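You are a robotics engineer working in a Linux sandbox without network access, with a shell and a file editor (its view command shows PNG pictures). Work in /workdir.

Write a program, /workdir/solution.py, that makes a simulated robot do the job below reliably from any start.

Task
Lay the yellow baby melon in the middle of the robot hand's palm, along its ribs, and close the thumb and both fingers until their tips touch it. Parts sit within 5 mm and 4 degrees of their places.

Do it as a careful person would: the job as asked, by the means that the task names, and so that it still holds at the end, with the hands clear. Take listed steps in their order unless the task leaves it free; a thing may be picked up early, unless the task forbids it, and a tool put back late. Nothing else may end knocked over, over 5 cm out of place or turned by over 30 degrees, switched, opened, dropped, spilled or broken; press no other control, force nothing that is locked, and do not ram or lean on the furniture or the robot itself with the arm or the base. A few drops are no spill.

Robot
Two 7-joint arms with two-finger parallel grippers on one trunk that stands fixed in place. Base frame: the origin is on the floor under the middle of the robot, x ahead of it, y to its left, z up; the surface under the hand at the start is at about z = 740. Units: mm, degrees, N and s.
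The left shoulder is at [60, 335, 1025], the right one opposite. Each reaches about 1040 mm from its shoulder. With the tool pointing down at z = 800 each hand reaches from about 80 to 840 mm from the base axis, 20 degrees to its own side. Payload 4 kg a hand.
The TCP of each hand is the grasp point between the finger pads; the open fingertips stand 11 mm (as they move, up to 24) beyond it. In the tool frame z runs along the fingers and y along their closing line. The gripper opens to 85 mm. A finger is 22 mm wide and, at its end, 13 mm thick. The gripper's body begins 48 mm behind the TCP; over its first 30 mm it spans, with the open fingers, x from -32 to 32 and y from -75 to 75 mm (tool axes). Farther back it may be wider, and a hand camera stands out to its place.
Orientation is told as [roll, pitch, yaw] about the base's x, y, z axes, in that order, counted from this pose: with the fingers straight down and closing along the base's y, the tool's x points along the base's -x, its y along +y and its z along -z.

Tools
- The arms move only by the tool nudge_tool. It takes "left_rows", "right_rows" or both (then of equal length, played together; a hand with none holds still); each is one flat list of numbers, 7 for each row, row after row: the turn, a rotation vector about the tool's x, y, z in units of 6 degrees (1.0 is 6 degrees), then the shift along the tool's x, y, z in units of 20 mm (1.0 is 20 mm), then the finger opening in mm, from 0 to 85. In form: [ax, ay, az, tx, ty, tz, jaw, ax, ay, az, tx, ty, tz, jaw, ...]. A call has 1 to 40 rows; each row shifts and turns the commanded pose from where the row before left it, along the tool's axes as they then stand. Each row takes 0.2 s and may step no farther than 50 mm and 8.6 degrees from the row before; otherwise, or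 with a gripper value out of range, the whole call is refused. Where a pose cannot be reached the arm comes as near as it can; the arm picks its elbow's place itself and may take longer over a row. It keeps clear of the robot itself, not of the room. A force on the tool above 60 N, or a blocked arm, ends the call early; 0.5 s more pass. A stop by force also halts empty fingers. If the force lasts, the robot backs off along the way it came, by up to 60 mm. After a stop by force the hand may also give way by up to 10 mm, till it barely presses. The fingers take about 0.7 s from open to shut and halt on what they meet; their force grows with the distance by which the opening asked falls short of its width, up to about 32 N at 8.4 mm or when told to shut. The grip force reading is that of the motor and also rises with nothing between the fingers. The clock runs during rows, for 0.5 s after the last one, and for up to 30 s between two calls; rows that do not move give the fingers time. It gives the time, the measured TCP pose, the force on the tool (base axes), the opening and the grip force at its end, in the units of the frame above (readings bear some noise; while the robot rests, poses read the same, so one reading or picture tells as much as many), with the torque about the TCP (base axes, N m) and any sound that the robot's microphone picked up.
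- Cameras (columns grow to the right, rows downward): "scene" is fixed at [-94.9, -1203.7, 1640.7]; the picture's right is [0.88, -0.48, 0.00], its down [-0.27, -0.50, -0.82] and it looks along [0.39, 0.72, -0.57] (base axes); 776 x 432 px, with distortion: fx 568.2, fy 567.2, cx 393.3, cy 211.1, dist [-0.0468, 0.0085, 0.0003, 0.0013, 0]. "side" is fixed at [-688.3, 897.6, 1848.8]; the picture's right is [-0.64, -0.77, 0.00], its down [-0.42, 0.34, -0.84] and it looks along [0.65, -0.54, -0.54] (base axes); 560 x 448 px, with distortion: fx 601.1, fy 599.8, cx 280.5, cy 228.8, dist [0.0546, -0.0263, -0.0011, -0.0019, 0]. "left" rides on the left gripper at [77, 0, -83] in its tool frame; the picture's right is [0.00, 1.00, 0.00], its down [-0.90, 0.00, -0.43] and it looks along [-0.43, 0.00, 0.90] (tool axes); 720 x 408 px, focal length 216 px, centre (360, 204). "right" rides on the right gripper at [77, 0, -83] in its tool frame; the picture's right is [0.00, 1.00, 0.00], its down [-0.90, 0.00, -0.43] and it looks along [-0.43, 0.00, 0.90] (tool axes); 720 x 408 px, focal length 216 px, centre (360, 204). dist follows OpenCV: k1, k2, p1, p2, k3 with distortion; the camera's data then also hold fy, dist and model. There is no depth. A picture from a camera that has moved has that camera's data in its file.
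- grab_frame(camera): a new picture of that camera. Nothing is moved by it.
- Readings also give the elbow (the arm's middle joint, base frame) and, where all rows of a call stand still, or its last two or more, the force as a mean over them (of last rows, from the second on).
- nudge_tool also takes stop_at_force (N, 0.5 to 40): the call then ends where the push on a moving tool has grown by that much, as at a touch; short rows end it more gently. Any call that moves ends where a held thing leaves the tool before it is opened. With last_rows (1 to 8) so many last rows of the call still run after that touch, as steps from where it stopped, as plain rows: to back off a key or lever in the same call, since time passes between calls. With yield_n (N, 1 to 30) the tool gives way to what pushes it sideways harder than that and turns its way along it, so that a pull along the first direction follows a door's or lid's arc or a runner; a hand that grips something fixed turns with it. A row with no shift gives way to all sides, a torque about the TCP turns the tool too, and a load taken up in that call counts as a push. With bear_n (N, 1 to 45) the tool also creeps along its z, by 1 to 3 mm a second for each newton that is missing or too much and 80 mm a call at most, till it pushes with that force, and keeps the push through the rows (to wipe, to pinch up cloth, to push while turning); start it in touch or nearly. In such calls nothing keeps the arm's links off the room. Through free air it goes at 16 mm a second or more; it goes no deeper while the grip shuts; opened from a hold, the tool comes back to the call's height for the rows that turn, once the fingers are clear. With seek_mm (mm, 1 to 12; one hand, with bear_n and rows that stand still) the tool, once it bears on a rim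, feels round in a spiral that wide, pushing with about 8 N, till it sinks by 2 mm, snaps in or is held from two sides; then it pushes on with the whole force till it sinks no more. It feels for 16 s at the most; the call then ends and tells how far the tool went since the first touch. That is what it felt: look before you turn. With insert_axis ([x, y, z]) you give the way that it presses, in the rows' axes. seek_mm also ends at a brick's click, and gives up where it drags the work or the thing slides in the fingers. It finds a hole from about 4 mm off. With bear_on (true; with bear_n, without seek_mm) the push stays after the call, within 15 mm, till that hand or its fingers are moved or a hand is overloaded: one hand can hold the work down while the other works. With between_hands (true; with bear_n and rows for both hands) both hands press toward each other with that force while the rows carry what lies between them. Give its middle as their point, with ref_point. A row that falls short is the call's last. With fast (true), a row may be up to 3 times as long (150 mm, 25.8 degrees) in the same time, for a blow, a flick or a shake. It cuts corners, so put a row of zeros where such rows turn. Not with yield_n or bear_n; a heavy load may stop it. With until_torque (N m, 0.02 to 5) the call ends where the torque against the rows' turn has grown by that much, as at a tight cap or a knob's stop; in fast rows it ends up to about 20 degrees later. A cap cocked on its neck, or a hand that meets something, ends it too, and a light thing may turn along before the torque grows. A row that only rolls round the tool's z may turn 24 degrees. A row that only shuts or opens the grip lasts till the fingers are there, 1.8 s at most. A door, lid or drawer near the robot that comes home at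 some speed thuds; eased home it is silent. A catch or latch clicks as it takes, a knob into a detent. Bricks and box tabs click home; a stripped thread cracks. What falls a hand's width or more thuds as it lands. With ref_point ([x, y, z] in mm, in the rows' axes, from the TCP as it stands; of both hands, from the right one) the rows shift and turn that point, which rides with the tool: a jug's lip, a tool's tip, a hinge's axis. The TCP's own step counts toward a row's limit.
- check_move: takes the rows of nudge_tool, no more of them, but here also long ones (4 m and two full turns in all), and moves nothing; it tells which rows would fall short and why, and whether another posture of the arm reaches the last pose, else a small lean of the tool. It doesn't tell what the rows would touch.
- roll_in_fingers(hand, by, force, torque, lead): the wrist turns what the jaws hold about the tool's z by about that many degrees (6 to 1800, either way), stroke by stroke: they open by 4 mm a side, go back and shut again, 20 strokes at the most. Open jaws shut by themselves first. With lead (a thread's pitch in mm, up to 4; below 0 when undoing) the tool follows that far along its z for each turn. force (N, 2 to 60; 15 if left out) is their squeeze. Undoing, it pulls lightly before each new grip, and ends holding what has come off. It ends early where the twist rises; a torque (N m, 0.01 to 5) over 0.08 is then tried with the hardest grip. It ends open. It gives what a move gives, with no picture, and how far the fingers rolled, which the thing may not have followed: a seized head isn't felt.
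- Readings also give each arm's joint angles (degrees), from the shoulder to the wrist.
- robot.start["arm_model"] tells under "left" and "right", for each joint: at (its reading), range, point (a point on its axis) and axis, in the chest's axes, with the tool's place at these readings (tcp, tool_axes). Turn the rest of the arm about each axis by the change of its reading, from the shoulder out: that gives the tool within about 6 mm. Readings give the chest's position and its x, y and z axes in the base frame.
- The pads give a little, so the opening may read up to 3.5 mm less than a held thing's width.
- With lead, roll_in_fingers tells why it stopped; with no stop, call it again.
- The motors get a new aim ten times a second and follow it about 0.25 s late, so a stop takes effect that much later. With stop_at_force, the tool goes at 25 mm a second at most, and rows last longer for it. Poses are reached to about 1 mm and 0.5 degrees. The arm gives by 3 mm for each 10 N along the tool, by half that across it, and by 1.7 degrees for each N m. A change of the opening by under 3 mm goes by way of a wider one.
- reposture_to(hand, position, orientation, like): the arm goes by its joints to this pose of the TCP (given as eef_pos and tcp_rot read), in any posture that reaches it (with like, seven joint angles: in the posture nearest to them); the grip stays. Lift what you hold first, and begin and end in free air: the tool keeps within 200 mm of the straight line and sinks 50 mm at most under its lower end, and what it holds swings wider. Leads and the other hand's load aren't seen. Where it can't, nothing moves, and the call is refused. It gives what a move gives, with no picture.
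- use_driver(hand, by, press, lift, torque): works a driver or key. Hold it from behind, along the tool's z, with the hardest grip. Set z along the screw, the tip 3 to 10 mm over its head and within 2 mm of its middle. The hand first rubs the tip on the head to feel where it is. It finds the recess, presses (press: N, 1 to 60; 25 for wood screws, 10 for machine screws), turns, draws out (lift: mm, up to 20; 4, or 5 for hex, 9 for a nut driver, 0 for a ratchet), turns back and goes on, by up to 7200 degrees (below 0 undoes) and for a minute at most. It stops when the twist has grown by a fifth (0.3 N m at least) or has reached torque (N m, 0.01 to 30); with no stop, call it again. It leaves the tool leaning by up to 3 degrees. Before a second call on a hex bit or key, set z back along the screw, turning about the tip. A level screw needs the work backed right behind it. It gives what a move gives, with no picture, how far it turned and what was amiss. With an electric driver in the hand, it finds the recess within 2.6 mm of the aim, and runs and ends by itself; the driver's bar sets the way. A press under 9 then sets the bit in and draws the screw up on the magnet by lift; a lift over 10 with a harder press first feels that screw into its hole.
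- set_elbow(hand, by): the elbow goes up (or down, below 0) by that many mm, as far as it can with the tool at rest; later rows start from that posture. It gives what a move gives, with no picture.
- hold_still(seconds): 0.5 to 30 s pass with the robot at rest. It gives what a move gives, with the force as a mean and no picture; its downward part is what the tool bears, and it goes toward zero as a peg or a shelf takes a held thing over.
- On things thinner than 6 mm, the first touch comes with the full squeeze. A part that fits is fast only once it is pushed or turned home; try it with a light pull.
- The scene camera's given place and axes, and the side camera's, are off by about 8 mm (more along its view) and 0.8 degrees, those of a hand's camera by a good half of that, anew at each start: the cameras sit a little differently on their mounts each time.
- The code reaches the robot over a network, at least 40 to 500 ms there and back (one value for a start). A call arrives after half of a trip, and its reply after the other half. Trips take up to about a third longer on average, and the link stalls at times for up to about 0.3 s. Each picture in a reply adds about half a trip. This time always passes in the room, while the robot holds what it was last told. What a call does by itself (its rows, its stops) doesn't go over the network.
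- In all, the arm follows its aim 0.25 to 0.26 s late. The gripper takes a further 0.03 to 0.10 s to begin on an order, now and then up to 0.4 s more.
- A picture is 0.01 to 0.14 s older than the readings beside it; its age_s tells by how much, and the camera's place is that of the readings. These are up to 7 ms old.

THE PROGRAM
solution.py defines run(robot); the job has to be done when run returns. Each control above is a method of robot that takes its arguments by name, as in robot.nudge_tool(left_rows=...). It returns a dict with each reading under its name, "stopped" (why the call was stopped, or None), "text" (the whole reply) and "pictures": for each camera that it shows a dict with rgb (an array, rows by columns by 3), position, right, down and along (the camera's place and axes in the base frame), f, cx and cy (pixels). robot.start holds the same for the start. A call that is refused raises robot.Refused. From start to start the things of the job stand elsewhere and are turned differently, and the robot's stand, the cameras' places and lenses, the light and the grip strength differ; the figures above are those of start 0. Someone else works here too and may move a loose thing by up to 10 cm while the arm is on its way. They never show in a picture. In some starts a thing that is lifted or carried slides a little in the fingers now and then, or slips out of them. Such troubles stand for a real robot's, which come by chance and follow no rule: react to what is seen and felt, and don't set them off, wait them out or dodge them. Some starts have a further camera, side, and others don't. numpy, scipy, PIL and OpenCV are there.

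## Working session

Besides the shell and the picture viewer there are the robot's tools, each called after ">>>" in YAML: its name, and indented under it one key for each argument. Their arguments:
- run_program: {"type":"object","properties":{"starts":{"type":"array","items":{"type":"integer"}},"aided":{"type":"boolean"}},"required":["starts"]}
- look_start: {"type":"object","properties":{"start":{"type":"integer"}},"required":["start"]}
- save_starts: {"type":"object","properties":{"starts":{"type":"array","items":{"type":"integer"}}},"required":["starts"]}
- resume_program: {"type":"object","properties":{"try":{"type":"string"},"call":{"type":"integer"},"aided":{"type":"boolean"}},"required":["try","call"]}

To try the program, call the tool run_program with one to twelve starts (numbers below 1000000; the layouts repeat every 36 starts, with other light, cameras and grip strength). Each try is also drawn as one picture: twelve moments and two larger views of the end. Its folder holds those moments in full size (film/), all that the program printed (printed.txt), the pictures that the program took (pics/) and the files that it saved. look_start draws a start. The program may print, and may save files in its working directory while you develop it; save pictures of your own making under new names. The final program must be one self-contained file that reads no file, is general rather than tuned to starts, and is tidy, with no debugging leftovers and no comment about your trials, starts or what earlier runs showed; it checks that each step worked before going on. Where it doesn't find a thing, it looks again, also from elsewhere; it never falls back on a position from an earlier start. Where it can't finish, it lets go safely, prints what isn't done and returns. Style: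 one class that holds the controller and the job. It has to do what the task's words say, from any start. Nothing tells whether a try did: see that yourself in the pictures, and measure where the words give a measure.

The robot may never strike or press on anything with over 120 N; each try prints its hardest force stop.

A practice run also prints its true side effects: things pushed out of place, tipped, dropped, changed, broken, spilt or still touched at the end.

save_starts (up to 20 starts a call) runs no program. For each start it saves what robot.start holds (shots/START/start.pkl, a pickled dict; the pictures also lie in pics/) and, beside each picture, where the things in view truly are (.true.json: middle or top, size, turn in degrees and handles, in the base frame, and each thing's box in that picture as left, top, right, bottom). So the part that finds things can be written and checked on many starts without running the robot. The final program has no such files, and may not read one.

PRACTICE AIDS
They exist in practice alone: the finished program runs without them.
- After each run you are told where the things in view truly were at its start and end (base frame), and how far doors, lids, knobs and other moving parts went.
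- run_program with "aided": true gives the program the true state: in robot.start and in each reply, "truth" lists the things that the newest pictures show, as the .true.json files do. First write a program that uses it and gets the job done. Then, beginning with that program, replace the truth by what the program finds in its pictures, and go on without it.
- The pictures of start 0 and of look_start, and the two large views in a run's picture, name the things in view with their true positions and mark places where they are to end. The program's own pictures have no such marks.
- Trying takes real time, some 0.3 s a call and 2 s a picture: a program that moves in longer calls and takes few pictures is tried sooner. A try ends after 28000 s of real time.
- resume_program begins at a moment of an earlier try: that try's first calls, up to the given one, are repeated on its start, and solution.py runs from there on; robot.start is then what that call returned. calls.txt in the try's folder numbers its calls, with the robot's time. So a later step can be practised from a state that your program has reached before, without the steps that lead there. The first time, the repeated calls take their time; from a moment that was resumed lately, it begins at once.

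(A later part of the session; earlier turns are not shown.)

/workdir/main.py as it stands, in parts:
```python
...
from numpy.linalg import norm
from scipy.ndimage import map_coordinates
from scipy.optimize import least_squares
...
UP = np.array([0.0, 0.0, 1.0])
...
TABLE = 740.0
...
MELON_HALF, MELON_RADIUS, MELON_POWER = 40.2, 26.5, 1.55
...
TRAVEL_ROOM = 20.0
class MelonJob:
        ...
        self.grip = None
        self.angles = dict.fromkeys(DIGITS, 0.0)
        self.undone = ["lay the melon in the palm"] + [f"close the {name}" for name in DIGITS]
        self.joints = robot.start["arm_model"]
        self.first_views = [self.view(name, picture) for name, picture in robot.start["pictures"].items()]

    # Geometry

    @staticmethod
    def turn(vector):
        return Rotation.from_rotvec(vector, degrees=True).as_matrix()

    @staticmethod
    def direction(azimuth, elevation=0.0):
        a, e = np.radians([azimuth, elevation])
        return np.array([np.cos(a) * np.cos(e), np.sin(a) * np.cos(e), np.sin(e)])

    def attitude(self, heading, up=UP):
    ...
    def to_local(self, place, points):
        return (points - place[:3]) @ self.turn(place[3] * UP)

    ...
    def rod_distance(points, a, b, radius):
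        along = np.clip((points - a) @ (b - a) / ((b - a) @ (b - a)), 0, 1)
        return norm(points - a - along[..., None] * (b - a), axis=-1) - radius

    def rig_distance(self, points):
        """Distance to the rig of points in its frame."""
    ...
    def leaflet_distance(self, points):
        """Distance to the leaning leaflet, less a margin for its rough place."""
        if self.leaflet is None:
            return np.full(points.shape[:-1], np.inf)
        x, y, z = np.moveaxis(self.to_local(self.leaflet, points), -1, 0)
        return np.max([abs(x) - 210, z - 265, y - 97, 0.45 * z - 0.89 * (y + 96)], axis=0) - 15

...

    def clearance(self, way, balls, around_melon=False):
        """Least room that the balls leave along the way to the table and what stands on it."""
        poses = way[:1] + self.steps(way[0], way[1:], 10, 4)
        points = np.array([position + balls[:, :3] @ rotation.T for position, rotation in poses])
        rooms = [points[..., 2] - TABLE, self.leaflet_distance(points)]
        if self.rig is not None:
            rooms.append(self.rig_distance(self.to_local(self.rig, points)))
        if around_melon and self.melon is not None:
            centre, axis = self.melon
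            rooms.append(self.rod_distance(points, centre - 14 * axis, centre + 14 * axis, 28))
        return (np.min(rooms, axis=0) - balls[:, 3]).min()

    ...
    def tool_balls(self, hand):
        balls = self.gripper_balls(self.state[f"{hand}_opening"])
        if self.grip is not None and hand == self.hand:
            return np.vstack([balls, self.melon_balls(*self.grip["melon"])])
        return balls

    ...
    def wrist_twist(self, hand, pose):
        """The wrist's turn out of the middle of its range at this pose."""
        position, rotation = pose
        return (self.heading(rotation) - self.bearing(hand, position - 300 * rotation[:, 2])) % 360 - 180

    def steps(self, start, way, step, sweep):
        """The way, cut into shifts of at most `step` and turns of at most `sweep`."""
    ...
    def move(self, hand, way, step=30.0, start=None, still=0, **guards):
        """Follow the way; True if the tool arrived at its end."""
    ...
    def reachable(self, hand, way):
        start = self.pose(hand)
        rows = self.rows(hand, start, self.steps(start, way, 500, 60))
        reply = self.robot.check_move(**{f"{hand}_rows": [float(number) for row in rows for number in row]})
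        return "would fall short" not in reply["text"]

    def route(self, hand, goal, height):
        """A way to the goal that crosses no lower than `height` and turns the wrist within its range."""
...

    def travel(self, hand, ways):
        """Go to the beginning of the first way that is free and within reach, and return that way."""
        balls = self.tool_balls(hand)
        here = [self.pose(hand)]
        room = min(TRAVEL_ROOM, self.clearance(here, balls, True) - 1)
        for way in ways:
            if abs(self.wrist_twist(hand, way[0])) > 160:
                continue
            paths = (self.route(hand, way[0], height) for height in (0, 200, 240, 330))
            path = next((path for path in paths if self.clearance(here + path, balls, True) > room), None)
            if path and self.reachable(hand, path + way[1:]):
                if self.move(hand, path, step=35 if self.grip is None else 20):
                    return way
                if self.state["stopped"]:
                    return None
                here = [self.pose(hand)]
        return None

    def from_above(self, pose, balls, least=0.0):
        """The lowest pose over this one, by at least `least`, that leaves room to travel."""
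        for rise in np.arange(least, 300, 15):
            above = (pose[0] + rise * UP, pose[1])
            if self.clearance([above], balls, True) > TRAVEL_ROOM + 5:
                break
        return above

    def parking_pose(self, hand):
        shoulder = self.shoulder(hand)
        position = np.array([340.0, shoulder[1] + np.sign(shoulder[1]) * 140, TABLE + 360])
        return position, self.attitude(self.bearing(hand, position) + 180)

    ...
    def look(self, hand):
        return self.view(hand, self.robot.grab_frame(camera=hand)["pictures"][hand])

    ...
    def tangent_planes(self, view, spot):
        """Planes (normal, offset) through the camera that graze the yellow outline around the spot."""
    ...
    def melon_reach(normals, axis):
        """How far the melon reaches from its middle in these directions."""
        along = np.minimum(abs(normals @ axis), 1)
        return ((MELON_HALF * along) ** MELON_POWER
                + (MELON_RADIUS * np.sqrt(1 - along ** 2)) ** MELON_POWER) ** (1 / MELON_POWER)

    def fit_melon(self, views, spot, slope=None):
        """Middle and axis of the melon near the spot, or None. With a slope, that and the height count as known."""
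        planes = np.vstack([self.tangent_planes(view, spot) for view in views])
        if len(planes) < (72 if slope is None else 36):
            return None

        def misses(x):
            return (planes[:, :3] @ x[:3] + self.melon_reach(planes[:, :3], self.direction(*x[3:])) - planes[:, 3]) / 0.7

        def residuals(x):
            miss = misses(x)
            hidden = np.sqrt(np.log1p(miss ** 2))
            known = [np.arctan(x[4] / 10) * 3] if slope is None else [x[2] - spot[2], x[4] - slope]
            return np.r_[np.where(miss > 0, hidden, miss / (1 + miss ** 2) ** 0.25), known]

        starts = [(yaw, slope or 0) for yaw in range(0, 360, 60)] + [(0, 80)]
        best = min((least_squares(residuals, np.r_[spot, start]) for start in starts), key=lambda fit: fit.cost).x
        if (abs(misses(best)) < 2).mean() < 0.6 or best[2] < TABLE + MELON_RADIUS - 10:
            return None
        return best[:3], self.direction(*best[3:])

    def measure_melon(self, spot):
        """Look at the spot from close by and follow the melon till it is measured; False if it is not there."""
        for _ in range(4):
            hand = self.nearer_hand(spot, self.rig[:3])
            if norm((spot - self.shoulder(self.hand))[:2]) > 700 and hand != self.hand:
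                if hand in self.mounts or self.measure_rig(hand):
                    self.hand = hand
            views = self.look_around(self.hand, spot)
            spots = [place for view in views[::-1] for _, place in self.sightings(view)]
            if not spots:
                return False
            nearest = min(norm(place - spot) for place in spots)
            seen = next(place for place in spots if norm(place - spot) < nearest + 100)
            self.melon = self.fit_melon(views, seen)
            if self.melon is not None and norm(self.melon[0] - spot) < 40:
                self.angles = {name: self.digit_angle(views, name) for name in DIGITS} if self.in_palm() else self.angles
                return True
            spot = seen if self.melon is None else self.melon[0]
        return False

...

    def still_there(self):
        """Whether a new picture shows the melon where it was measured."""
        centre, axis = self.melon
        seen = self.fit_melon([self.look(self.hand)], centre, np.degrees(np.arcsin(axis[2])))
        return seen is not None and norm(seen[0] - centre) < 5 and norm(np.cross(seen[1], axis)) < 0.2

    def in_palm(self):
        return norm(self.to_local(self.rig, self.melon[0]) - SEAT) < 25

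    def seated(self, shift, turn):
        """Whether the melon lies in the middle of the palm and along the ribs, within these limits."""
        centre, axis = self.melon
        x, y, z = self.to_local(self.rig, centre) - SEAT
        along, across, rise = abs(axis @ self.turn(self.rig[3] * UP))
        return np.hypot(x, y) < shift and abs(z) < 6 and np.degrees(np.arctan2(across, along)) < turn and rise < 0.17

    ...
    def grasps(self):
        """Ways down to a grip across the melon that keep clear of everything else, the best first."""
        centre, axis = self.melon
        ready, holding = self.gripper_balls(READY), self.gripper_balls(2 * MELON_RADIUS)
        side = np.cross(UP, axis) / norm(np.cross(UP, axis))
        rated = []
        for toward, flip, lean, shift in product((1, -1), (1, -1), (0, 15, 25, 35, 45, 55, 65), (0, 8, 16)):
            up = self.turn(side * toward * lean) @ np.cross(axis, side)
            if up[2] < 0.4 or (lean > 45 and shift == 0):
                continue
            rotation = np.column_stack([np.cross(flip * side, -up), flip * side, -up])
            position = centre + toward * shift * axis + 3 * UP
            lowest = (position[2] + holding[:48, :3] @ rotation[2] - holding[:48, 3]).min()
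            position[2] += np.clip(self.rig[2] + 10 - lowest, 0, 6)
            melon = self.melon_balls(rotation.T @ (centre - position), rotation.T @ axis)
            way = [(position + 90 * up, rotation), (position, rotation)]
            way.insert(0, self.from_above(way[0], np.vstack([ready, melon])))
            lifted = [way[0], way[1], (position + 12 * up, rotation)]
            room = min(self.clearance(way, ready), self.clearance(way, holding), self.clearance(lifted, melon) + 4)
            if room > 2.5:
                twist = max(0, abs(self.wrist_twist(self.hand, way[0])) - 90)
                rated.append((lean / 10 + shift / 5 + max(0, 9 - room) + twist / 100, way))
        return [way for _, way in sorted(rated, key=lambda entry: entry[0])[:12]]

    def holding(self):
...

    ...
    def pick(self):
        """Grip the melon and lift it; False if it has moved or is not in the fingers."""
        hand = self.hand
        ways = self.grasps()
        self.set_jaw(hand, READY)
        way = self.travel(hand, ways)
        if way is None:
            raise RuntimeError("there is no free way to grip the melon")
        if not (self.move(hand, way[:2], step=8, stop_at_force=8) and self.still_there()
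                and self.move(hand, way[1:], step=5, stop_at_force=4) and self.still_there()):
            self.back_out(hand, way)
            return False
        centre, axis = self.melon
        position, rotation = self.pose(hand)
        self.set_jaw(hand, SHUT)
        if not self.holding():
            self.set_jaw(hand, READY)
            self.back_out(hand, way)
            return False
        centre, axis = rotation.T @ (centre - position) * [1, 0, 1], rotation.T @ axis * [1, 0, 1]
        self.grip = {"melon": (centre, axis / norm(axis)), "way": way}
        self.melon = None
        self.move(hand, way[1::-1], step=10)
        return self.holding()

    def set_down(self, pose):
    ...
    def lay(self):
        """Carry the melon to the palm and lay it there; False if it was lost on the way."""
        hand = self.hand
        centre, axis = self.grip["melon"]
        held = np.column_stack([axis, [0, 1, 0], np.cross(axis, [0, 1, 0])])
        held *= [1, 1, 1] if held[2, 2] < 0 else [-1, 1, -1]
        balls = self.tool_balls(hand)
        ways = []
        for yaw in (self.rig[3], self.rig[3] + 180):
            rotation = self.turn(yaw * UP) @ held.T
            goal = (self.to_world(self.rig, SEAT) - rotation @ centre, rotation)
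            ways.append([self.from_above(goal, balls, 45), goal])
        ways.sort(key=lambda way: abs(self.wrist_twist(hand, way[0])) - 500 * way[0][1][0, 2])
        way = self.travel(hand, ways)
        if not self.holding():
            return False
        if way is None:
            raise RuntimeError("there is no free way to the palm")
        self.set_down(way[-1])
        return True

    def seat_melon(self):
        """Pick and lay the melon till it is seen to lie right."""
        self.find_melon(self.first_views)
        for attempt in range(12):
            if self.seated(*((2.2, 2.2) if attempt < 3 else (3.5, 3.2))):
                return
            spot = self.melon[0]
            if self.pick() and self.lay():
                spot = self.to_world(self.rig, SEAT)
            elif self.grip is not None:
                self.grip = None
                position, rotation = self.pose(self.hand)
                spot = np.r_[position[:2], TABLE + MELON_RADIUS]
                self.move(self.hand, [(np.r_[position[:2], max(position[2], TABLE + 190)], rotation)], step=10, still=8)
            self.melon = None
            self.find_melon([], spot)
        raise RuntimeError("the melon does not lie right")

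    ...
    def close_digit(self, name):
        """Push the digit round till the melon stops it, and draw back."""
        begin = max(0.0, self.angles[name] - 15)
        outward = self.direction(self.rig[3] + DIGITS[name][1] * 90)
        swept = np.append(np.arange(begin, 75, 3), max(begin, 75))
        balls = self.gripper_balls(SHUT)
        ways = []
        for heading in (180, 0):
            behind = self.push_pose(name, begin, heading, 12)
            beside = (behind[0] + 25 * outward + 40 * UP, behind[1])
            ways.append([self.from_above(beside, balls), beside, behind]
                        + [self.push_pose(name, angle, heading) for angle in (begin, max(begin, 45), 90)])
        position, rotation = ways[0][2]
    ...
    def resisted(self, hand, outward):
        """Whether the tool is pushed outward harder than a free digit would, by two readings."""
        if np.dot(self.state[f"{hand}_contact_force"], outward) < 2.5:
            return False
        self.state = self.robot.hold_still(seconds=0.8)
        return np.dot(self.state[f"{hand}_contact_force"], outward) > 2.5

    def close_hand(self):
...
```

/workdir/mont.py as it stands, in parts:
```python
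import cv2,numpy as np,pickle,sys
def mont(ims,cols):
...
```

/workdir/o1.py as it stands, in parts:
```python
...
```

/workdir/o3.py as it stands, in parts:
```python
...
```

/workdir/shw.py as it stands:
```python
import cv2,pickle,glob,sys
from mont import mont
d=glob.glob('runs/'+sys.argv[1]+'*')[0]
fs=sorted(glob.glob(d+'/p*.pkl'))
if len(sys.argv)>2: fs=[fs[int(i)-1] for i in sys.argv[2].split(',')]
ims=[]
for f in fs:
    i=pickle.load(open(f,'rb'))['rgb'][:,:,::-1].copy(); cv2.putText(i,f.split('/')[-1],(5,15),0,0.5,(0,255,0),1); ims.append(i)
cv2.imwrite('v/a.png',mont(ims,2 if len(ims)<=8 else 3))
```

```bash
cd /workdir; cp main.py main_v1.py; python - <<'E'
s=open('main.py').read()
def rep(a,b):
    global s
    assert s.count(a)==1,(s.count(a),a)
    s=s.replace(a,b)
def between(a,b,new):
    global s
    i=s.index(a); k=s.index(b,i)
    s=s[:i]+new+s[k:]
rep("from scipy.ndimage import map_coordinates","from scipy.ndimage import map_coordinates, maximum_filter1d")
between("    def clearance(self","    @staticmethod\n    def melon_balls",'''    def rooms(self, poses, balls, around_melon=False):
        """For each pose, the least room that the balls leave to the table and what stands on it."""
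        points = np.array([position + balls[:, :3] @ rotation.T for position, rotation in poses])
        distances = [points[..., 2] - TABLE, self.leaflet_distance(points)]
        if self.rig is not None:
            distances.append(self.rig_distance(self.to_local(self.rig, points)))
        if around_melon and self.melon is not None:
            centre, axis = self.melon
            distances.append(self.rod_distance(points, centre - 14 * axis, centre + 14 * axis, 28))
        return (np.min(distances, axis=0) - balls[:, 3]).min(1)

    def clearance(self, way, balls, around_melon=False):
        return self.rooms(way[:1] + self.steps(way[0], way[1:], 10, 4), balls, around_melon).min()

''')
rep('''        rows = self.rows(hand, start, self.steps(start, way, 500, 60))
''','''        samples = way[::-(len(way) // 20 + 1)][::-1]
        rows = self.rows(hand, start, self.steps(start, samples, 500, 60))
''')
rep('''    def travel(self, hand, ways):''','''    def low_route(self, hand, goal):
        """A way to the goal that keeps a held thing low and rises only for what stands in between."""
        start, balls = self.pose(hand), self.tool_balls(hand)
        line = self.steps(start, self.route(hand, goal, 0), 18, 7)
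        heights = [self.from_above((np.r_[position[:2], TABLE], rotation), balls)[0][2] for position, rotation in line]
        heights = maximum_filter1d(np.maximum(heights, min(start[0][2], goal[0][2])), 3)
        heights = np.minimum(np.maximum.accumulate(heights), np.maximum.accumulate(heights[::-1])[::-1])
        return [(np.r_[position[:2], z], rotation) for (position, rotation), z in zip(line, heights)] + [goal]

    def travel(self, hand, ways):''')
rep('''            paths = (self.route(hand, way[0], height) for height in (0, 200, 240, 330))
''','''            paths = [self.route(hand, way[0], height) for height in (0, 200, 240, 330)]
            if self.grip is not None:
                paths.insert(0, self.low_route(hand, way[0]))
''')
between("    def from_above(self","    def parking_pose",'''    def from_above(self, pose, balls, least=0.0):
        """The pose, raised by at least `least`, over which there is room to travel at any height."""
        poses = [(pose[0] + rise * UP, pose[1]) for rise in np.arange(least, 400, 6)]
        tight = np.flatnonzero(self.rooms(poses[:-1], balls, True) < TRAVEL_ROOM + 3)
        return poses[tight.max(initial=-1) + 1]

''')
between("    def fit_melon(self","    def measure_melon",'''    def shortfall(self, planes, centre, axis):
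        """How far the outline stays inside that of a melon in this place."""
        return planes[:, :3] @ centre + self.melon_reach(planes[:, :3], axis) - planes[:, 3]

    def fit_melon(self, views, spot):
        """Middle and axis of the melon near the spot, or None."""
        planes = np.vstack([self.tangent_planes(view, spot) for view in views])
        if len(planes) < 72:
            return None

        def residuals(x):
            miss = self.shortfall(planes, x[:3], self.direction(*x[3:])) / 0.7
            hidden = np.sqrt(np.log1p(miss ** 2))
            return np.r_[np.where(miss > 0, hidden, miss / (1 + miss ** 2) ** 0.25), np.arctan(x[4] / 10) * 3]

        starts = [(yaw, 0) for yaw in range(0, 360, 60)] + [(0, 80)]
        best = min((least_squares(residuals, np.r_[spot, start]) for start in starts), key=lambda fit: fit.cost).x
        centre, axis = best[:3], self.direction(*best[3:])
        if (abs(self.shortfall(planes, centre, axis)) < 1.4).mean() < 0.6 or centre[2] < TABLE + MELON_RADIUS - 10:
            return None
        return centre, axis if abs(axis[2]) > 0.12 else self.direction(best[3])

''')
between("    def still_there","    def in_palm",'''    def still_there(self):
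        """Whether a new picture shows the melon where it was measured."""
        planes = self.tangent_planes(self.look(self.hand), self.melon[0])
        misses = self.shortfall(planes, *self.melon)
        return len(misses) > 0 and misses.min() > -3.5 and np.median(misses) < 3.5

''')
rep('''            way.insert(0, self.from_above(way[0], np.vstack([ready, melon])))
            lifted = [way[0], way[1], (position + 12 * up, rotation)]
            room = min(self.clearance(way, ready), self.clearance(way, holding), self.clearance(lifted, melon) + 4)
            if room > 2.5:
                twist = max(0, abs(self.wrist_twist(self.hand, way[0])) - 90)
                rated.append((lean / 10 + shift / 5 + max(0, 9 - room) + twist / 100, way))
''','''            way.insert(0, self.from_above(way[0], np.vstack([ready, melon])))
            lifted = [way[0], way[1], (position + 12 * up, rotation)]
            room = min(self.clearance(way, ready), self.clearance(way, holding), self.clearance(lifted, melon) + 4)
            if room > 2.5:
                twist = max(0, abs(self.wrist_twist(self.hand, way[0])) - 90)
                camera_below = max(0, -rotation[2, 0])
                rated.append((lean / 10 + shift / 5 + max(0, 9 - room) + twist / 100 + 2 * camera_below, way))
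''')
rep('''        self.move(hand, way[1::-1], step=10)
        return self.holding()
''','''        lift, balls = [], self.tool_balls(hand)
        for pose in self.steps(way[2], way[1::-1], 8, 8):
            lift.append(pose)
            if self.clearance([pose, (pose[0] + 150 * UP, pose[1])], balls) > 12:
                break
        self.move(hand, lift)
        return self.holding()
''')
rep("ways.append([self.from_above(goal, balls, 45), goal])","ways.append([self.from_above(goal, balls, 24), goal])")
rep("self.seated(*((2.2, 2.2) if attempt < 3 else (3.5, 3.2)))","self.seated(*((3.0, 2.8) if attempt < 5 else (3.8, 3.3)))")
rep("swept = np.append(np.arange(begin, 75, 3), max(begin, 75))","swept = np.append(np.arange(begin, 79, 3), 79)")
rep('''        if np.dot(self.state[f"{hand}_contact_force"], outward) < 2.5:
            return False
        self.state = self.robot.hold_still(seconds=0.8)
        return np.dot(self.state[f"{hand}_contact_force"], outward) > 2.5
''','''        first = np.dot(self.state[f"{hand}_contact_force"], outward)
        if first < 1.8:
            return False
        self.state = self.robot.hold_still(seconds=0.8)
        return (first + np.dot(self.state[f"{hand}_contact_force"], outward)) / 2 > 2.3
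''')
open('main.py','w').write(s)
E
cat main.py dev.py > solution.py; python o3.py
```

```text
0 [ 85. 378.  27.] -44.0 (0, [0.0, 0.0, 4.0], 136, np.float64(14.7), 121, 12) 2.1
1 [115. 173.  27.] -32.0 (0, [0.0, 0.0, 4.0], 148, np.float64(14.7), 121, 12) 2.2
2 [-119.  176.   27.] -112.0 (0, [0.0, 0.0, 4.0], 68, np.float64(14.7), 121, 12) 2.0
3 [ 69. 305.  27.] 69.0 (0, [0.0, 0.0, 4.0], 69, np.float64(14.7), 121, 12) 2.1
4 [-124.  182.   27.] 83.0 (0, [0.0, 0.0, 4.0], 83, np.float64(14.7), 121, 12) 1.8
5 [-96. 200.  27.] -131.0 (0, [0.0, 0.0, 4.0], 49, np.float64(14.7), 121, 12) 2.0
6 [-80. 146.  27.] 74.0 (15, [0.0, 0.0, 4.0], 74, np.float64(14.4), 118, 12) 2.0
7 [-119.  276.   27.] 78.0 (0, [0.0, 0.0, 4.0], 78, np.float64(14.7), 121, 12) 1.9
8 [-101.  177.   27.] 118.0 (0, [0.0, 0.0, 4.0], 118, np.float64(14.7), 121, 12) 2.0
9 [ 86. 218.  27.] 44.0 (0, [0.0, 0.0, 4.0], -136, np.float64(14.7), 121, 12) 1.9
10 [114. 158.  27.] -9.0 (0, [0.0, 0.0, 4.0], 171, np.float64(14.7), 121, 12) 2.1
11 [ 94. 196.  27.] 65.0 (0, [0.0, 0.0, 4.0], -115, np.float64(14.7), 121, 12) 1.8
12 [119. 151.  27.] -162.0 (0, [0.0, 0.0, 4.0], -162, np.float64(14.7), 121, 12) 2.1
13 [ 11. 144.  27.] -179.0 (45, [0.0, 0.0, 3.0], 1, np.float64(11.3), 100, 12) 2.0
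14 [ 77. 234.  27.] 165.0 (0, [0.0, 0.0, 4.0], 165, np.float64(14.7), 121, 12) 2.1
15 [-114.  296.   27.] -17.0 (0, [0.0, 0.0, 4.0], 163, np.float64(14.7), 121, 12) 1.7
16 [ 85. 204.  27.] -65.0 (0, [0.0, 0.0, 4.0], 115, np.float64(14.7), 121, 12) 2.2
17 [ 67. 338.  27.] -29.0 (0, [0.0, 0.0, 4.0], 151, np.float64(14.7), 121, 12) 1.9
18 [-84. 155.  27.] -95.0 (0, [0.0, 0.0, 4.0], 85, np.float64(14.7), 121, 12) 2.1
19 [-38. 138.  27.] -2.0 (15, [0.0, 0.0, 4.0], 178, np.float64(11.1), 142, 12) 2.2
20 [ 84. 340.  27.] 1.0 (0, [0.0, 0.0, 4.0], -179, np.float64(14.7), 121, 12) 2.0
21 [-96. 284.  27.] -122.0 (0, [0.0, 0.0, 4.0], -122, np.float64(14.7), 121, 12) 2.0
22 [ 60. 344.  27.] 52.0 (0, [0.0, 0.0, 4.0], -128, np.float64(14.7), 121, 12) 2.0
23 [-12. 380.  27.] 140.0 (0, [0.0, 0.0, 4.0], 140, np.float64(14.7), 121, 12) 1.9
24 [ 98. 141.  26.] 84.0 (0, [0.0, 0.0, 5.0], 84, np.float64(14.7), 121, 12) 2.0
25 [-85. 187.  27.] -68.0 (0, [0.0, 0.0, 4.0], 112, np.float64(13.7), 121, 12) 2.1
26 [-90. 294.  27.] -14.0 (0, [0.0, 0.0, 4.0], 166, np.float64(14.7), 121, 12) 1.9
27 [-111.  263.   27.] -97.0 (0, [0.0, 0.0, 4.0], 83, np.float64(14.7), 121, 12) 1.9
28 [-120.  332.   27.] -97.0 (0, [0.0, 0.0, 4.0], 83, np.float64(14.7), 121, 12) 1.9
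29 [ 96. 189.  27.] -27.0 (0, [0.0, 0.0, 4.0], 153, np.float64(14.7), 121, 12) 1.9
30 [-64. 134.  27.] -110.0 (25, [0.0, 0.0, 4.0], 70, np.float64(9.8), 113, 12) 2.0
31 [ 66. 326.  27.] 66.0 (0, [0.0, 0.0, 4.0], -114, np.float64(14.7), 121, 12) 1.9
32 [  7. 230.  26.] 148.0 (0, [0.0, 0.0, 5.0], 148, np.float64(14.7), 121, 12) 2.1
33 [131. 265.  27.] -56.0 (0, [0.0, 0.0, 4.0], 124, np.float64(14.7), 121, 12) 2.1
34 [159. 159.  27.] -128.0 (0, [0.0, 0.0, 4.0], -128, np.float64(14.7), 121, 12) 2.3
35 [202. 155.  26.] 49.0 (0, [0.0, 0.0, 5.0], -131, np.float64(14.7), 121, 12) 2.0
```

>>> run_program:
  starts: [49,66,41,43,44,57,67,70,38,51,60,63]
  aided: true

```text
start 49: the program ran to its end; ended at 94 s after 41 calls; force stops 0; side effects: none; picture: runs/012_start49/film.png
truly, at the start (base frame, mm): baby melon middle [381.0, -76.0, 767.0], turned -179.0 degrees; robot thumb middle [370.0, -140.0, 826.0], turned to -0.0 degrees (shut 0.0, open 96.0); melon rest middle [340.0, 30.0, 744.0], turned -90.0 degrees; leaflet middle [636.0, -401.0, 873.0], turned -94.0 degrees; robot back finger middle [388.0, -300.0, 826.0], turned to -0.0 degrees (shut 0.0, open 96.0); robot front finger middle [353.0, -300.0, 826.0], turned to -0.0 degrees (shut 0.0, open 96.0)
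truly, at the end (base frame, mm): baby melon middle [381.0, -76.0, 767.0], turned -180.0 degrees; robot front finger middle [353.0, -300.0, 826.0], turned to -0.0 degrees (shut 0.0, open 96.0); robot back finger middle [388.0, -300.0, 826.0], turned to -0.0 degrees (shut 0.0, open 96.0); robot thumb middle [370.0, -170.0, 851.0], turned to 66.8 degrees (shut 0.0, open 96.0); leaflet middle [636.0, -401.0, 873.0], turned -94.0 degrees
truly, parts that move: robot thumb turns from 0 (shut) to 96 (open) degrees: -0 at the start, -0 to 66.8 on the way, 66.8 at the end; robot back finger turns from 0 (shut) to 96 (open) degrees: -0 at the start, -0 to -0 on the way, -0 at the end; robot front finger turns from 0 (shut) to 96 (open) degrees: -0 at the start, -0 to -0 on the way, -0 at the end
Stopped: there is no free way to the palm. Not done: lay the melon in the palm, close the thumb, close the front finger, close the back finger.
t 94.4 calls 41 pics 8

start 66: the program ran to its end; ended at 269 s after 120 calls; force stops 0; side effects: none; picture: runs/012_start66/film.png
truly, at the start (base frame, mm): baby melon middle [356.0, 114.0, 767.0], turned -110.0 degrees; robot back finger middle [437.0, -100.0, 826.0], turned to -0.0 degrees (shut 0.0, open 96.0); robot front finger middle [402.0, -100.0, 826.0], turned to -0.0 degrees (shut 0.0, open 96.0); robot thumb middle [420.0, 60.0, 826.0], turned to -0.0 degrees (shut 0.0, open 96.0); leaflet middle [703.0, -161.0, 873.0], turned -72.0 degrees; melon rest middle [390.0, 230.0, 744.0], turned -90.0 degrees
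truly, at the end (base frame, mm): baby melon middle [421.0, -20.0, 851.0], turned 1.0 degrees; melon rest middle [390.0, 230.0, 744.0], turned -90.0 degrees
truly, parts that move: robot back finger turns from 0 (shut) to 96 (open) degrees: -0 at the start, -0 to 81 on the way, 80.7 at the end; robot front finger turns from 0 (shut) to 96 (open) degrees: -0 at the start, -0 to 80.6 on the way, 80.6 at the end; robot thumb turns from 0 (shut) to 96 (open) degrees: -0 at the start, -0 to 81.6 on the way, 80.7 at the end
The melon lies in the palm, and the thumb and both fingers touch it.
t 269.1 calls 120 pics 14

start 41: the program ran to its end; ended at 234 s after 120 calls; force stops 0; side effects: none; picture: runs/012_start41/film.png
truly, at the start (base frame, mm): baby melon middle [274.0, 30.0, 767.0], turned -131.0 degrees; robot back finger middle [387.0, -250.0, 826.0], turned to -0.0 degrees (shut 0.0, open 96.0); robot front finger middle [352.0, -250.0, 826.0], turned to -0.0 degrees (shut 0.0, open 96.0); robot thumb middle [370.0, -90.0, 826.0], turned to -0.0 degrees (shut 0.0, open 96.0); leaflet middle [712.0, -428.0, 873.0], turned -107.0 degrees; melon rest middle [340.0, 80.0, 744.0], turned -90.0 degrees
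truly, at the end (base frame, mm): baby melon middle [370.0, -168.0, 851.0], turned 180.0 degrees; robot front finger middle [352.0, -210.0, 851.0], turned to 82.0 degrees (shut 0.0, open 96.0); robot back finger middle [387.0, -210.0, 851.0], turned to 82.1 degrees (shut 0.0, open 96.0); robot thumb middle [370.0, -127.0, 851.0], turned to 77.9 degrees (shut 0.0, open 96.0)
truly, parts that move: robot back finger turns from 0 (shut) to 96 (open) degrees: -0 at the start, -0 to 82.2 on the way, 82.1 at the end; robot front finger turns from 0 (shut) to 96 (open) degrees: -0 at the start, -0 to 82.1 on the way, 82 at the end; robot thumb turns from 0 (shut) to 96 (open) degrees: -0 at the start, -0 to 80.6 on the way, 77.9 at the end
The melon lies in the palm, and the thumb and both fingers touch it.
t 234.4 calls 120 pics 14

start 43: the program ran to its end; ended at 401 s after 281 calls; force stops 0; side effects: none; picture: runs/012_start43/film.png
truly, at the start (base frame, mm): baby melon middle [251.0, 206.0, 767.0], turned 78.0 degrees; robot back finger middle [387.0, -150.0, 826.0], turned to -0.0 degrees (shut 0.0, open 96.0); robot front finger middle [352.0, -150.0, 826.0], turned to -0.0 degrees (shut 0.0, open 96.0); leaflet middle [647.0, -315.0, 873.0], turned -88.0 degrees; robot thumb middle [370.0, 10.0, 826.0], turned to -0.0 degrees (shut 0.0, open 96.0); melon rest middle [340.0, 180.0, 744.0], turned -90.0 degrees
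truly, at the end (base frame, mm): baby melon middle [251.0, 206.0, 767.0], turned 78.0 degrees; robot front finger middle [352.0, -150.0, 826.0], turned to -0.0 degrees (shut 0.0, open 96.0); robot back finger middle [387.0, -150.0, 826.0], turned to -0.0 degrees (shut 0.0, open 96.0); leaflet middle [647.0, -315.0, 873.0], turned -88.0 degrees
truly, parts that move: robot back finger turns from 0 (shut) to 96 (open) degrees: -0 at the start, -0 to -0 on the way, -0 at the end; robot front finger turns from 0 (shut) to 96 (open) degrees: -0 at the start, -0 to -0 on the way, -0 at the end; robot thumb turns from 0 (shut) to 96 (open) degrees: -0 at the start, -0 to -0 on the way, -0 at the end
Stopped: the melon does not lie right. Not done: lay the melon in the palm, close the thumb, close the front finger, close the back finger.
t 401.4 calls 281 pics 66

start 44: the program ran to its end; ended at 272 s after 119 calls; force stops 0; side effects: none; picture: runs/012_start44/film.png
truly, at the start (base frame, mm): baby melon middle [369.0, -43.0, 767.0], turned 118.0 degrees; melon rest middle [440.0, 30.0, 744.0], turned -90.0 degrees; robot thumb middle [470.0, -140.0, 826.0], turned to -0.0 degrees (shut 0.0, open 96.0); robot back finger middle [487.0, -300.0, 826.0], turned to -0.0 degrees (shut 0.0, open 96.0); robot front finger middle [452.0, -300.0, 826.0], turned to -0.0 degrees (shut 0.0, open 96.0); leaflet middle [788.0, -522.0, 873.0], turned -90.0 degrees
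truly, at the end (base frame, mm): baby melon middle [470.0, -219.0, 851.0], turned 0.0 degrees; robot front finger middle [452.0, -261.0, 851.0], turned to 81.7 degrees (shut 0.0, open 96.0); robot back finger middle [487.0, -261.0, 851.0], turned to 81.7 degrees (shut 0.0, open 96.0); robot thumb middle [470.0, -178.0, 851.0], turned to 79.7 degrees (shut 0.0, open 96.0)
truly, parts that move: robot thumb turns from 0 (shut) to 96 (open) degrees: -0 at the start, -0 to 80.8 on the way, 79.7 at the end; robot back finger turns from 0 (shut) to 96 (open) degrees: -0 at the start, -0 to 81.8 on the way, 81.7 at the end; robot front finger turns from 0 (shut) to 96 (open) degrees: -0 at the start, -0 to 81.7 on the way, 81.7 at the end
The melon lies in the palm, and the thumb and both fingers touch it.
t 271.5 calls 119 pics 14

start 57: the program ran to its end; ended at 261 s after 121 calls; force stops 0; side effects: none; picture: runs/012_start57/film.png
truly, at the start (base frame, mm): baby melon middle [274.0, 214.0, 767.0], turned -122.0 degrees; robot back finger middle [387.0, -150.0, 826.0], turned to -0.0 degrees (shut 0.0, open 96.0); robot thumb middle [370.0, 10.0, 826.0], turned to -0.0 degrees (shut 0.0, open 96.0); robot front finger middle [352.0, -150.0, 826.0], turned to -0.0 degrees (shut 0.0, open 96.0); melon rest middle [340.0, 180.0, 744.0], turned -90.0 degrees; leaflet middle [639.0, -389.0, 873.0], turned -96.0 degrees
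truly, at the end (base frame, mm): baby melon middle [371.0, -71.0, 851.0], turned -179.0 degrees; leaflet middle [639.0, -389.0, 873.0], turned -96.0 degrees; robot front finger middle [352.0, -111.0, 851.0], turned to 80.4 degrees (shut 0.0, open 96.0); robot back finger middle [387.0, -112.0, 851.0], turned to 80.4 degrees (shut 0.0, open 96.0)
truly, parts that move: robot back finger turns from 0 (shut) to 96 (open) degrees: -0 at the start, -0 to 80.6 on the way, 80.4 at the end; robot thumb turns from 0 (shut) to 96 (open) degrees: -0 at the start, -0 to 81.8 on the way, 80.9 at the end; robot front finger turns from 0 (shut) to 96 (open) degrees: -0 at the start, -0 to 80.4 on the way, 80.4 at the end
The melon lies in the palm, and the thumb and both fingers touch it.
t 260.7 calls 121 pics 14

start 67: the program ran to its end; ended at 276 s after 119 calls; force stops 0; side effects: none; picture: runs/012_start67/film.png
truly, at the start (base frame, mm): baby melon middle [486.0, 306.0, 767.0], turned 66.0 degrees; robot front finger middle [402.0, -100.0, 826.0], turned to -0.0 degrees (shut 0.0, open 96.0); robot thumb middle [420.0, 60.0, 826.0], turned to -0.0 degrees (shut 0.0, open 96.0); robot back finger middle [437.0, -100.0, 826.0], turned to -0.0 degrees (shut 0.0, open 96.0); melon rest middle [390.0, 230.0, 744.0], turned -90.0 degrees; leaflet middle [669.0, -196.0, 873.0], turned -102.0 degrees
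truly, at the end (base frame, mm): baby melon middle [421.0, -19.0, 851.0], turned 0.0 degrees; melon rest middle [390.0, 230.0, 744.0], turned -90.0 degrees
truly, parts that move: robot front finger turns from 0 (shut) to 96 (open) degrees: -0 at the start, -0 to 81.4 on the way, 79.4 at the end; robot thumb turns from 0 (shut) to 96 (open) degrees: -0 at the start, -0 to 81.5 on the way, 80.3 at the end; robot back finger turns from 0 (shut) to 96 (open) degrees: -0 at the start, -0 to 81.2 on the way, 81.2 at the end
The melon lies in the palm, and the thumb and both fingers touch it.
t 275.6 calls 119 pics 14

start 70: the program ran to its end; ended at 258 s after 127 calls; force stops 0; side effects: none; picture: runs/012_start70/film.png
truly, at the start (base frame, mm): baby melon middle [629.0, 39.0, 767.0], turned -128.0 degrees; robot front finger middle [452.0, -200.0, 826.0], turned to -0.0 degrees (shut 0.0, open 96.0); robot back finger middle [487.0, -200.0, 826.0], turned to -0.0 degrees (shut 0.0, open 96.0); robot thumb middle [470.0, -40.0, 826.0], turned to -0.0 degrees (shut 0.0, open 96.0); melon rest middle [440.0, 130.0, 744.0], turned -90.0 degrees; leaflet middle [726.0, -297.0, 873.0], turned -72.0 degrees
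truly, at the end (base frame, mm): baby melon middle [468.0, -120.0, 851.0], turned -180.0 degrees; robot front finger middle [452.0, -162.0, 851.0], turned to 80.4 degrees (shut 0.0, open 96.0); robot back finger middle [487.0, -161.0, 851.0], turned to 81.1 degrees (shut 0.0, open 96.0)
truly, parts that move: robot front finger turns from 0 (shut) to 96 (open) degrees: -0 at the start, -0 to 80.5 on the way, 80.4 at the end; robot back finger turns from 0 (shut) to 96 (open) degrees: -0 at the start, -0 to 81.1 on the way, 81.1 at the end; robot thumb turns from 0 (shut) to 96 (open) degrees: -0 at the start, -0 to 81.8 on the way, 80.7 at the end
The melon lies in the palm, and the thumb and both fingers touch it.
t 258.3 calls 127 pics 14

start 38: the program ran to its end; ended at 247 s after 126 calls; force stops 0; side effects: none; picture: runs/012_start38/film.png
truly, at the start (base frame, mm): baby melon middle [251.0, 56.0, 767.0], turned -112.0 degrees; robot back finger middle [387.0, -200.0, 826.0], turned to -0.0 degrees (shut 0.0, open 96.0); robot front finger middle [352.0, -200.0, 826.0], turned to -0.0 degrees (shut 0.0, open 96.0); leaflet middle [701.0, -376.0, 873.0], turned -100.0 degrees; robot thumb middle [370.0, -40.0, 826.0], turned to -0.0 degrees (shut 0.0, open 96.0); melon rest middle [340.0, 130.0, 744.0], turned -90.0 degrees
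truly, at the end (base frame, mm): baby melon middle [371.0, -119.0, 851.0], turned 179.0 degrees; robot front finger middle [352.0, -161.0, 851.0], turned to 81.8 degrees (shut 0.0, open 96.0); robot back finger middle [387.0, -161.0, 851.0], turned to 81.5 degrees (shut 0.0, open 96.0)
truly, parts that move: robot back finger turns from 0 (shut) to 96 (open) degrees: -0 at the start, -0 to 81.5 on the way, 81.5 at the end; robot front finger turns from 0 (shut) to 96 (open) degrees: -0 at the start, -0 to 82.4 on the way, 81.8 at the end; robot thumb turns from 0 (shut) to 96 (open) degrees: -0 at the start, -0 to 80.9 on the way, 79.6 at the end
The melon lies in the palm, and the thumb and both fingers touch it.
t 247.4 calls 126 pics 14

start 51: the program ran to its end; ended at 270 s after 142 calls; force stops 0; side effects: none; picture: runs/012_start51/film.png
truly, at the start (base frame, mm): baby melon middle [306.0, 176.0, 767.0], turned -17.0 degrees; robot back finger middle [437.0, -200.0, 826.0], turned to -0.0 degrees (shut 0.0, open 96.0); robot front finger middle [402.0, -200.0, 826.0], turned to -0.0 degrees (shut 0.0, open 96.0); robot thumb middle [420.0, -40.0, 826.0], turned to -0.0 degrees (shut 0.0, open 96.0); melon rest middle [390.0, 130.0, 744.0], turned -90.0 degrees
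truly, at the end (base frame, mm): baby melon middle [420.0, -119.0, 850.0], turned 1.0 degrees; robot front finger middle [402.0, -161.0, 851.0], turned to 81.3 degrees (shut 0.0, open 96.0); robot back finger middle [437.0, -161.0, 851.0], turned to 80.8 degrees (shut 0.0, open 96.0)
truly, parts that move: robot back finger turns from 0 (shut) to 96 (open) degrees: -0 at the start, -0 to 81.7 on the way, 80.8 at the end; robot front finger turns from 0 (shut) to 96 (open) degrees: -0 at the start, -0 to 81.3 on the way, 81.3 at the end; robot thumb turns from 0 (shut) to 96 (open) degrees: -0 at the start, -0 to 80.6 on the way, 79.8 at the end
The melon lies in the palm, and the thumb and both fingers touch it.
t 270.0 calls 142 pics 21

start 60: the program ran to its end; ended at 244 s after 124 calls; force stops 0; side effects: none; picture: runs/012_start60/film.png
truly, at the start (base frame, mm): baby melon middle [468.0, 21.0, 766.0], turned 84.0 degrees; robot back finger middle [387.0, -200.0, 826.0], turned to -0.0 degrees (shut 0.0, open 96.0); robot front finger middle [352.0, -200.0, 826.0], turned to -0.0 degrees (shut 0.0, open 96.0); robot thumb middle [370.0, -40.0, 826.0], turned to -0.0 degrees (shut 0.0, open 96.0); leaflet middle [607.0, -377.0, 873.0], turned -83.0 degrees; melon rest middle [316.0, 45.0, 744.0], turned -87.0 degrees
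truly, at the end (base frame, mm): baby melon middle [371.0, -120.0, 850.0], turned 1.0 degrees; leaflet middle [607.0, -377.0, 873.0], turned -83.0 degrees; robot front finger middle [352.0, -161.0, 851.0], turned to 81.0 degrees (shut 0.0, open 96.0); robot back finger middle [387.0, -161.0, 851.0], turned to 81.1 degrees (shut 0.0, open 96.0)
truly, parts that move: robot back finger turns from 0 (shut) to 96 (open) degrees: -0 at the start, -0 to 81.5 on the way, 81.1 at the end; robot front finger turns from 0 (shut) to 96 (open) degrees: -0 at the start, -0 to 81.1 on the way, 81 at the end; robot thumb turns from 0 (shut) to 96 (open) degrees: -0 at the start, -0 to 81.5 on the way, 80.1 at the end
The melon lies in the palm, and the thumb and both fingers touch it.
t 243.8 calls 124 pics 14

start 63: the program ran to its end; ended at 250 s after 129 calls; force stops 0; side effects: none; picture: runs/012_start63/film.png
truly, at the start (base frame, mm): baby melon middle [259.0, 143.0, 767.0], turned -97.0 degrees; robot back finger middle [387.0, -200.0, 826.0], turned to -0.0 degrees (shut 0.0, open 96.0); robot front finger middle [352.0, -200.0, 826.0], turned to -0.0 degrees (shut 0.0, open 96.0); robot thumb middle [370.0, -40.0, 826.0], turned to -0.0 degrees (shut 0.0, open 96.0); melon rest middle [340.0, 130.0, 744.0], turned -90.0 degrees; leaflet middle [742.0, -420.0, 873.0], turned -91.0 degrees
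truly, at the end (base frame, mm): baby melon middle [371.0, -119.0, 851.0], turned -180.0 degrees; robot front finger middle [352.0, -162.0, 851.0], turned to 79.9 degrees (shut 0.0, open 96.0); robot back finger middle [387.0, -161.0, 851.0], turned to 80.8 degrees (shut 0.0, open 96.0)
truly, parts that move: robot back finger turns from 0 (shut) to 96 (open) degrees: -0 at the start, -0 to 81.4 on the way, 80.8 at the end; robot front finger turns from 0 (shut) to 96 (open) degrees: -0 at the start, -0 to 81.2 on the way, 79.9 at the end; robot thumb turns from 0 (shut) to 96 (open) degrees: -0 at the start, -0 to 81.8 on the way, 80 at the end
The melon lies in the palm, and the thumb and both fingers touch it.
t 250.4 calls 129 pics 14
```

```bash
cd /workdir; cut -c1-330 runs/012_start49/log.txt | grep -v "check every" | sed -n 19,70p
```

```text
     pic 6 ([381.0, -76.0, 767.0], -179.0, 1, [-0.0, -0.0, -0.0])
fit_melon -> (array([380.2, -76.6, 766.9]), -179.1, 0.0)
measure_melon -> (True, (array([380.2, -76.6, 766.9]), -179.1, 0.0), array([ 11.9, 143.7,  26.1]), [0.0, 0.0, 0.0])
pick
     23 t 52.2 r 4 [382.2, -120.0, 910.6] [-11.4, -11.3, 134.8] F [-0.3, -0.2, 0.4] o 72.4 j [20, 16, -1, 118, -22, 42, -51] e 1429   ([381.0, -76.0, 767.0], -179.0, 1, [-0.0, -0.0, -0.0])
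     25 t 59.8 r 34 [443.6, -75.1, 840.6] [-0.1, 45.1, 0.9] F [1.0, -0.4, 1.5] o 72.4 j [7, 72, -48, 53, 18, 104, 136] e 1154   ([381.0, -76.0, 767.0], -179.0, 1, [-0.0, -0.0, -0.0])
     26 t 60.8 r 2 [444.4, -76.3, 835.0] [-0.2, 45.0, 0.8] F [0.0, 0.3, 0.7] o 72.4 j [7, 73, -48, 53, 18, 104, 137] e 1155   ([381.0, -76.0, 767.0], -179.0, 1, [-0.0, -0.0, -0.0])
     pic 7 ([381.0, -76.0, 767.0], -179.0, 1, [-0.0, -0.0, -0.0])
still_there -> True
     28 t 65.4 r 19 [380.0, -75.5, 770.6] [0.4, 45.3, 1.2] F [0.0, 0.7, -0.9] o 72.4 j [4, 74, -48, 70, 19, 88, 134] e 1147   ([381.0, -76.0, 767.0], -179.0, 1, [-0.0, -0.0, -0.0])
     pic 8 ([381.0, -76.0, 767.0], -179.0, 1, [-0.0, -0.0, -0.0])
still_there -> True
     30 t 67.5 r 4 [380.1, -75.7, 770.5] [0.4, 45.2, 1.2] F [-0.1, -0.1, 0.6] o 53.1 j [4, 74, -48, 70, 19, 88, 134] e 1147   ([381.0, -76.0, 767.0], -179.0, 2, [-0.0, -0.0, -0.0])
     31 t 69.5 r 7 [417.8, -76.2, 809.2] [-0.1, 44.9, 0.9] F [0.4, -0.7, -1.7] o 53.1 j [6, 73, -48, 61, 18, 97, 135] e 1156   ([418.0, -76.0, 805.0], -179.0, 1, [-0.0, -0.0, -0.0])
pick -> True
lay
withdraw
     33 t 72.0 r 5 [441.5, -75.1, 840.4] [-0.2, 45.0, 0.8] F [0.2, -0.5, -1.5] o 53.1 j [7, 72, -48, 54, 18, 104, 136] e 1157   ([442.0, -75.0, 836.0], -179.0, 1, [-0.0, -0.0, -0.0])
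     34 t 72.8 r 1 [444.7, -75.4, 833.8] [-0.2, 45.0, 0.8] F [-0.9, -0.3, -0.6] o 53.1 j [7, 73, -48, 53, 18, 104, 137] e 1156   ([445.0, -75.0, 830.0], -179.0, 1, [-0.0, -0.0, -0.0])
     35 t 76.6 r 16 [380.5, -77.3, 793.6] [0.3, 44.9, 1.0] F [0.4, -0.8, -1.4] o 53.1 j [4, 71, -48, 71, 18, 89, 133] e 1162   ([381.0, -77.0, 790.0], -180.0, 2, [-0.0, -0.0, -0.0])
     36 t 77.5 r 1 [381.0, -75.8, 791.6] [0.3, 45.0, 1.0] F [-0.5, 0.7, -0.9] o 53.1 j [4, 72, -48, 71, 18, 89, 133] e 1162   ([382.0, -76.0, 788.0], -180.0, 2, [-0.0, -0.0, -0.0])
     37 t 83.2 r 31 [380.3, -75.9, 770.4] [0.3, 45.0, 1.0] F [0.0, 0.9, -0.2] o 53.1 j [4, 74, -48, 71, 19, 87, 134] e 1147 stopped in row 26 (right hand): the force on the tool change  ([381.0, -76.0, 767.0], -180.0, 2, [-0.0, -0.0, -0.0])
     38 t 84.8 r 4 [380.3, -75.9, 770.4] [0.3, 45.0, 1.0] F [0.5, 1.6, 0.1] o 72.5 j [4, 74, -48, 71, 19, 87, 134] e 1147   ([381.0, -76.0, 767.0], -180.0, 1, [-0.0, -0.0, -0.0])
     39 t 87.3 r 9 [381.3, -76.9, 860.9] [-0.6, 44.9, 0.3] F [-0.3, -0.6, 0.2] o 72.5 j [4, 66, -50, 70, 15, 95, 131] e 1201   ([381.0, -76.0, 767.0], -180.0, 1, [27.9, -0.0, -0.0])
     41 t 94.4 r 32 [342.2, -476.2, 1098.5] [-0.1, -0.1, 153.5] F [-0.9, -0.3, -0.1] o 72.5 j [-27, 1, 1, 96, 0, 83, 1] e 1444   ([381.0, -76.0, 767.0], -180.0, 1, [66.8, -0.0, -0.0])
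```

```bash
cd /workdir; cut -c1-330 runs/012_start43/log.txt | grep -v "check every" | sed -n 12,50p; python shw.py 012_start43 4,5,6,7,8
```

```text
fit_rig -> (array([370.5, -71.3, 740.6,   0.6]), array([ 0.2,  0.1,  0.1,  0.9, -1.1, -2.2]), np.float64(0.97))
survey
     15 t 47.3 l 12 [254.3, 243.3, 911.4] [11.3, -11.6, -129.9] F [0.4, -0.3, -0.2] o 85.3 j [13, -3, 12, 142, -23, 42, -34] e 1442   ([251.0, 206.0, 767.0], 78.0, 1, [-0.0, -0.0, -0.0])
     pic 4 ([251.0, 206.0, 767.0], 78.0, 1, [-0.0, -0.0, -0.0])
     check left hand would fall short: row 2, 3, 4 (row 2: joint 4 at its end (1 is at the shoulder); short by 13.0 mm and 22.0 degrees; no clear posture reaches
     check left hand would fall short: row 2, 3, 4 (row 2: joint 4 at its end (1 is at the shoulder); short by 16.0 mm and 21.0 degrees; no clear posture reaches
     check left hand would fall short: row 3, 4 (row 3: the arm would meet the robot's body; short by 34.0 mm and 26.0 degrees; no clear posture reaches the last
     21 t 51.4 l 14 [242.1, 213.6, 915.6] [0.1, 5.8, 145.9] F [0.7, 0.0, -0.7] o 85.3 j [28, -5, -3, 140, -1, 40, 3] e 1443   ([251.0, 206.0, 767.0], 78.0, 1, [-0.0, -0.0, -0.0])
     pic 5 ([251.0, 206.0, 767.0], 78.0, 1, [-0.0, -0.0, -0.0])
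     24 t 55.0 l 14 [218.0, 192.7, 909.9] [-11.1, -11.4, 62.3] F [-0.9, 0.6, 1.4] o 85.3 j [44, -3, -19, 142, 23, 41, 39] e 1447   ([251.0, 206.0, 767.0], 78.0, 1, [-0.0, -0.0, -0.0])
     pic 6 ([251.0, 206.0, 767.0], 78.0, 1, [-0.0, -0.0, -0.0])
fit_melon -> (array([251.4, 204.9, 766. ]), 78.1, 0.0)
measure_melon -> (True, (array([251.4, 204.9, 766. ]), 78.1, 0.0), array([-116.5,  277.3,   25.4]), [0.0, 0.0, 0.0])
pick
     26 t 59.1 l 4 [218.0, 192.8, 909.9] [-11.1, -11.3, 62.4] F [-0.1, -0.3, 0.7] o 72.2 j [44, -3, -18, 142, 23, 41, 39] e 1447   ([251.0, 206.0, 767.0], 78.0, 1, [-0.0, -0.0, -0.0])
     check left hand would fall short: row 5 (row 5: joint 4 at its end (1 is at the shoulder); short by 20.0 mm and 0.0 degrees; another posture of the arm reac
     check left hand would fall short: row 5 (row 5: joint 4 at its end (1 is at the shoulder); short by 20.0 mm and 0.0 degrees; another posture of the arm reac
     30 t 65.5 l 27 [251.1, 205.1, 861.3] [0.2, 0.3, -102.1] F [-0.4, 0.7, -0.4] o 72.2 j [38, 9, 5, 140, -1, 31, -110] e 1438   ([251.0, 206.0, 767.0], 78.0, 1, [-0.0, -0.0, -0.0])
     31 t 66.5 l 2 [251.2, 205.2, 861.4] [-0.3, -0.1, -101.7] F [0.6, -0.2, -0.2] o 72.2 j [37, 9, 5, 140, -2, 31, -109] e 1442   ([251.0, 206.0, 767.0], 78.0, 1, [-0.0, -0.0, -0.0])
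     pic 7 ([251.0, 206.0, 767.0], 78.0, 1, [-0.0, -0.0, -0.0])
still_there -> True
     33 t 71.9 l 19 [254.1, 203.8, 772.3] [-0.4, 0.0, -102.2] F [0.3, -1.0, 0.6] o 72.2 j [14, 32, -25, 145, 63, 14, -176] e 1386   ([251.0, 206.0, 767.0], 78.0, 1, [-0.0, -0.0, -0.0])
     pic 8 ([251.0, 206.0, 767.0], 78.0, 1, [-0.0, -0.0, -0.0])
still_there -> False
     35 t 74.5 l 9 [247.6, 205.8, 859.8] [0.5, 0.1, -101.8] F [-0.1, -0.4, -0.6] o 72.2 j [-13, 16, -56, 140, 26, 33, -141] e 1428   ([251.0, 206.0, 767.0], 78.0, 1, [-0.0, -0.0, -0.0])
pick -> False
     36 t 76.2 l 4 [247.6, 205.8, 859.8] [0.5, 0.1, -101.8] F [-0.3, 0.5, 0.4] o 85.2 j [-13, 16, -56, 140, 26, 33, -141] e 1434   ([251.0, 206.0, 767.0], 78.0, 1, [-0.0, -0.0, -0.0])
     38 t 78.4 l 6 [248.0, 245.3, 909.9] [11.4, -11.2, -130.4] F [0.3, -0.1, 0.1] o 85.2 j [-77, 32, -105, 141, 27, 41, -97] e 1386   ([251.0, 206.0, 767.0], 78.0, 1, [-0.0, -0.0, -0.0])
     pic 9 ([251.0, 206.0, 767.0], 78.0, 1, [-0.0, -0.0, -0.0])
     check left hand would fall short: row 2, 3, 4 (row 2: joint 4 at its end (1 is at the shoulder); short by 14.0 mm and 23.0 degrees; no clear posture reaches
     check left hand would fall short: row 2, 3, 4 (row 2: joint 4 at its end (1 is at the shoulder); short by 14.0 mm and 19.0 degrees; no clear posture reaches
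     check left hand would fall short: row 3, 4 (row 3: the arm would meet the robot's body; short by 39.0 mm and 29.0 degrees; no clear posture reaches the last
     44 t 82.4 l 14 [239.6, 214.7, 916.1] [0.4, 5.8, 145.5] F [-0.6, 0.2, -0.4] o 85.2 j [-45, 36, -111, 139, 44, 59, -59] e 1365   ([251.0, 206.0, 767.0], 78.0, 1, [-0.0, -0.0, -0.0])
     pic 10 ([251.0, 206.0, 767.0], 78.0, 1, [-0.0, -0.0, -0.0])
     47 t 86.1 l 14 [211.5, 192.6, 909.5] [-11.4, -11.7, 61.5] F [0.1, -0.1, 0.1] o 85.2 j [-6, 38, -108, 142, 52, 74, -15] e 1362   ([251.0, 206.0, 767.0], 78.0, 1, [-0.0, -0.0, -0.0])
     pic 11 ([251.0, 206.0, 767.0], 78.0, 1, [-0.0, -0.0, -0.0])
fit_melon -> (array([251.2, 205. , 765.8]), -101.9, 0.0)
measure_melon -> (True, (array([251.2, 205. , 765.8]), -101.9, 0.0), array([-116.7,  277.4,   25.2]), [0.0, 0.0, 0.0])
pick
```

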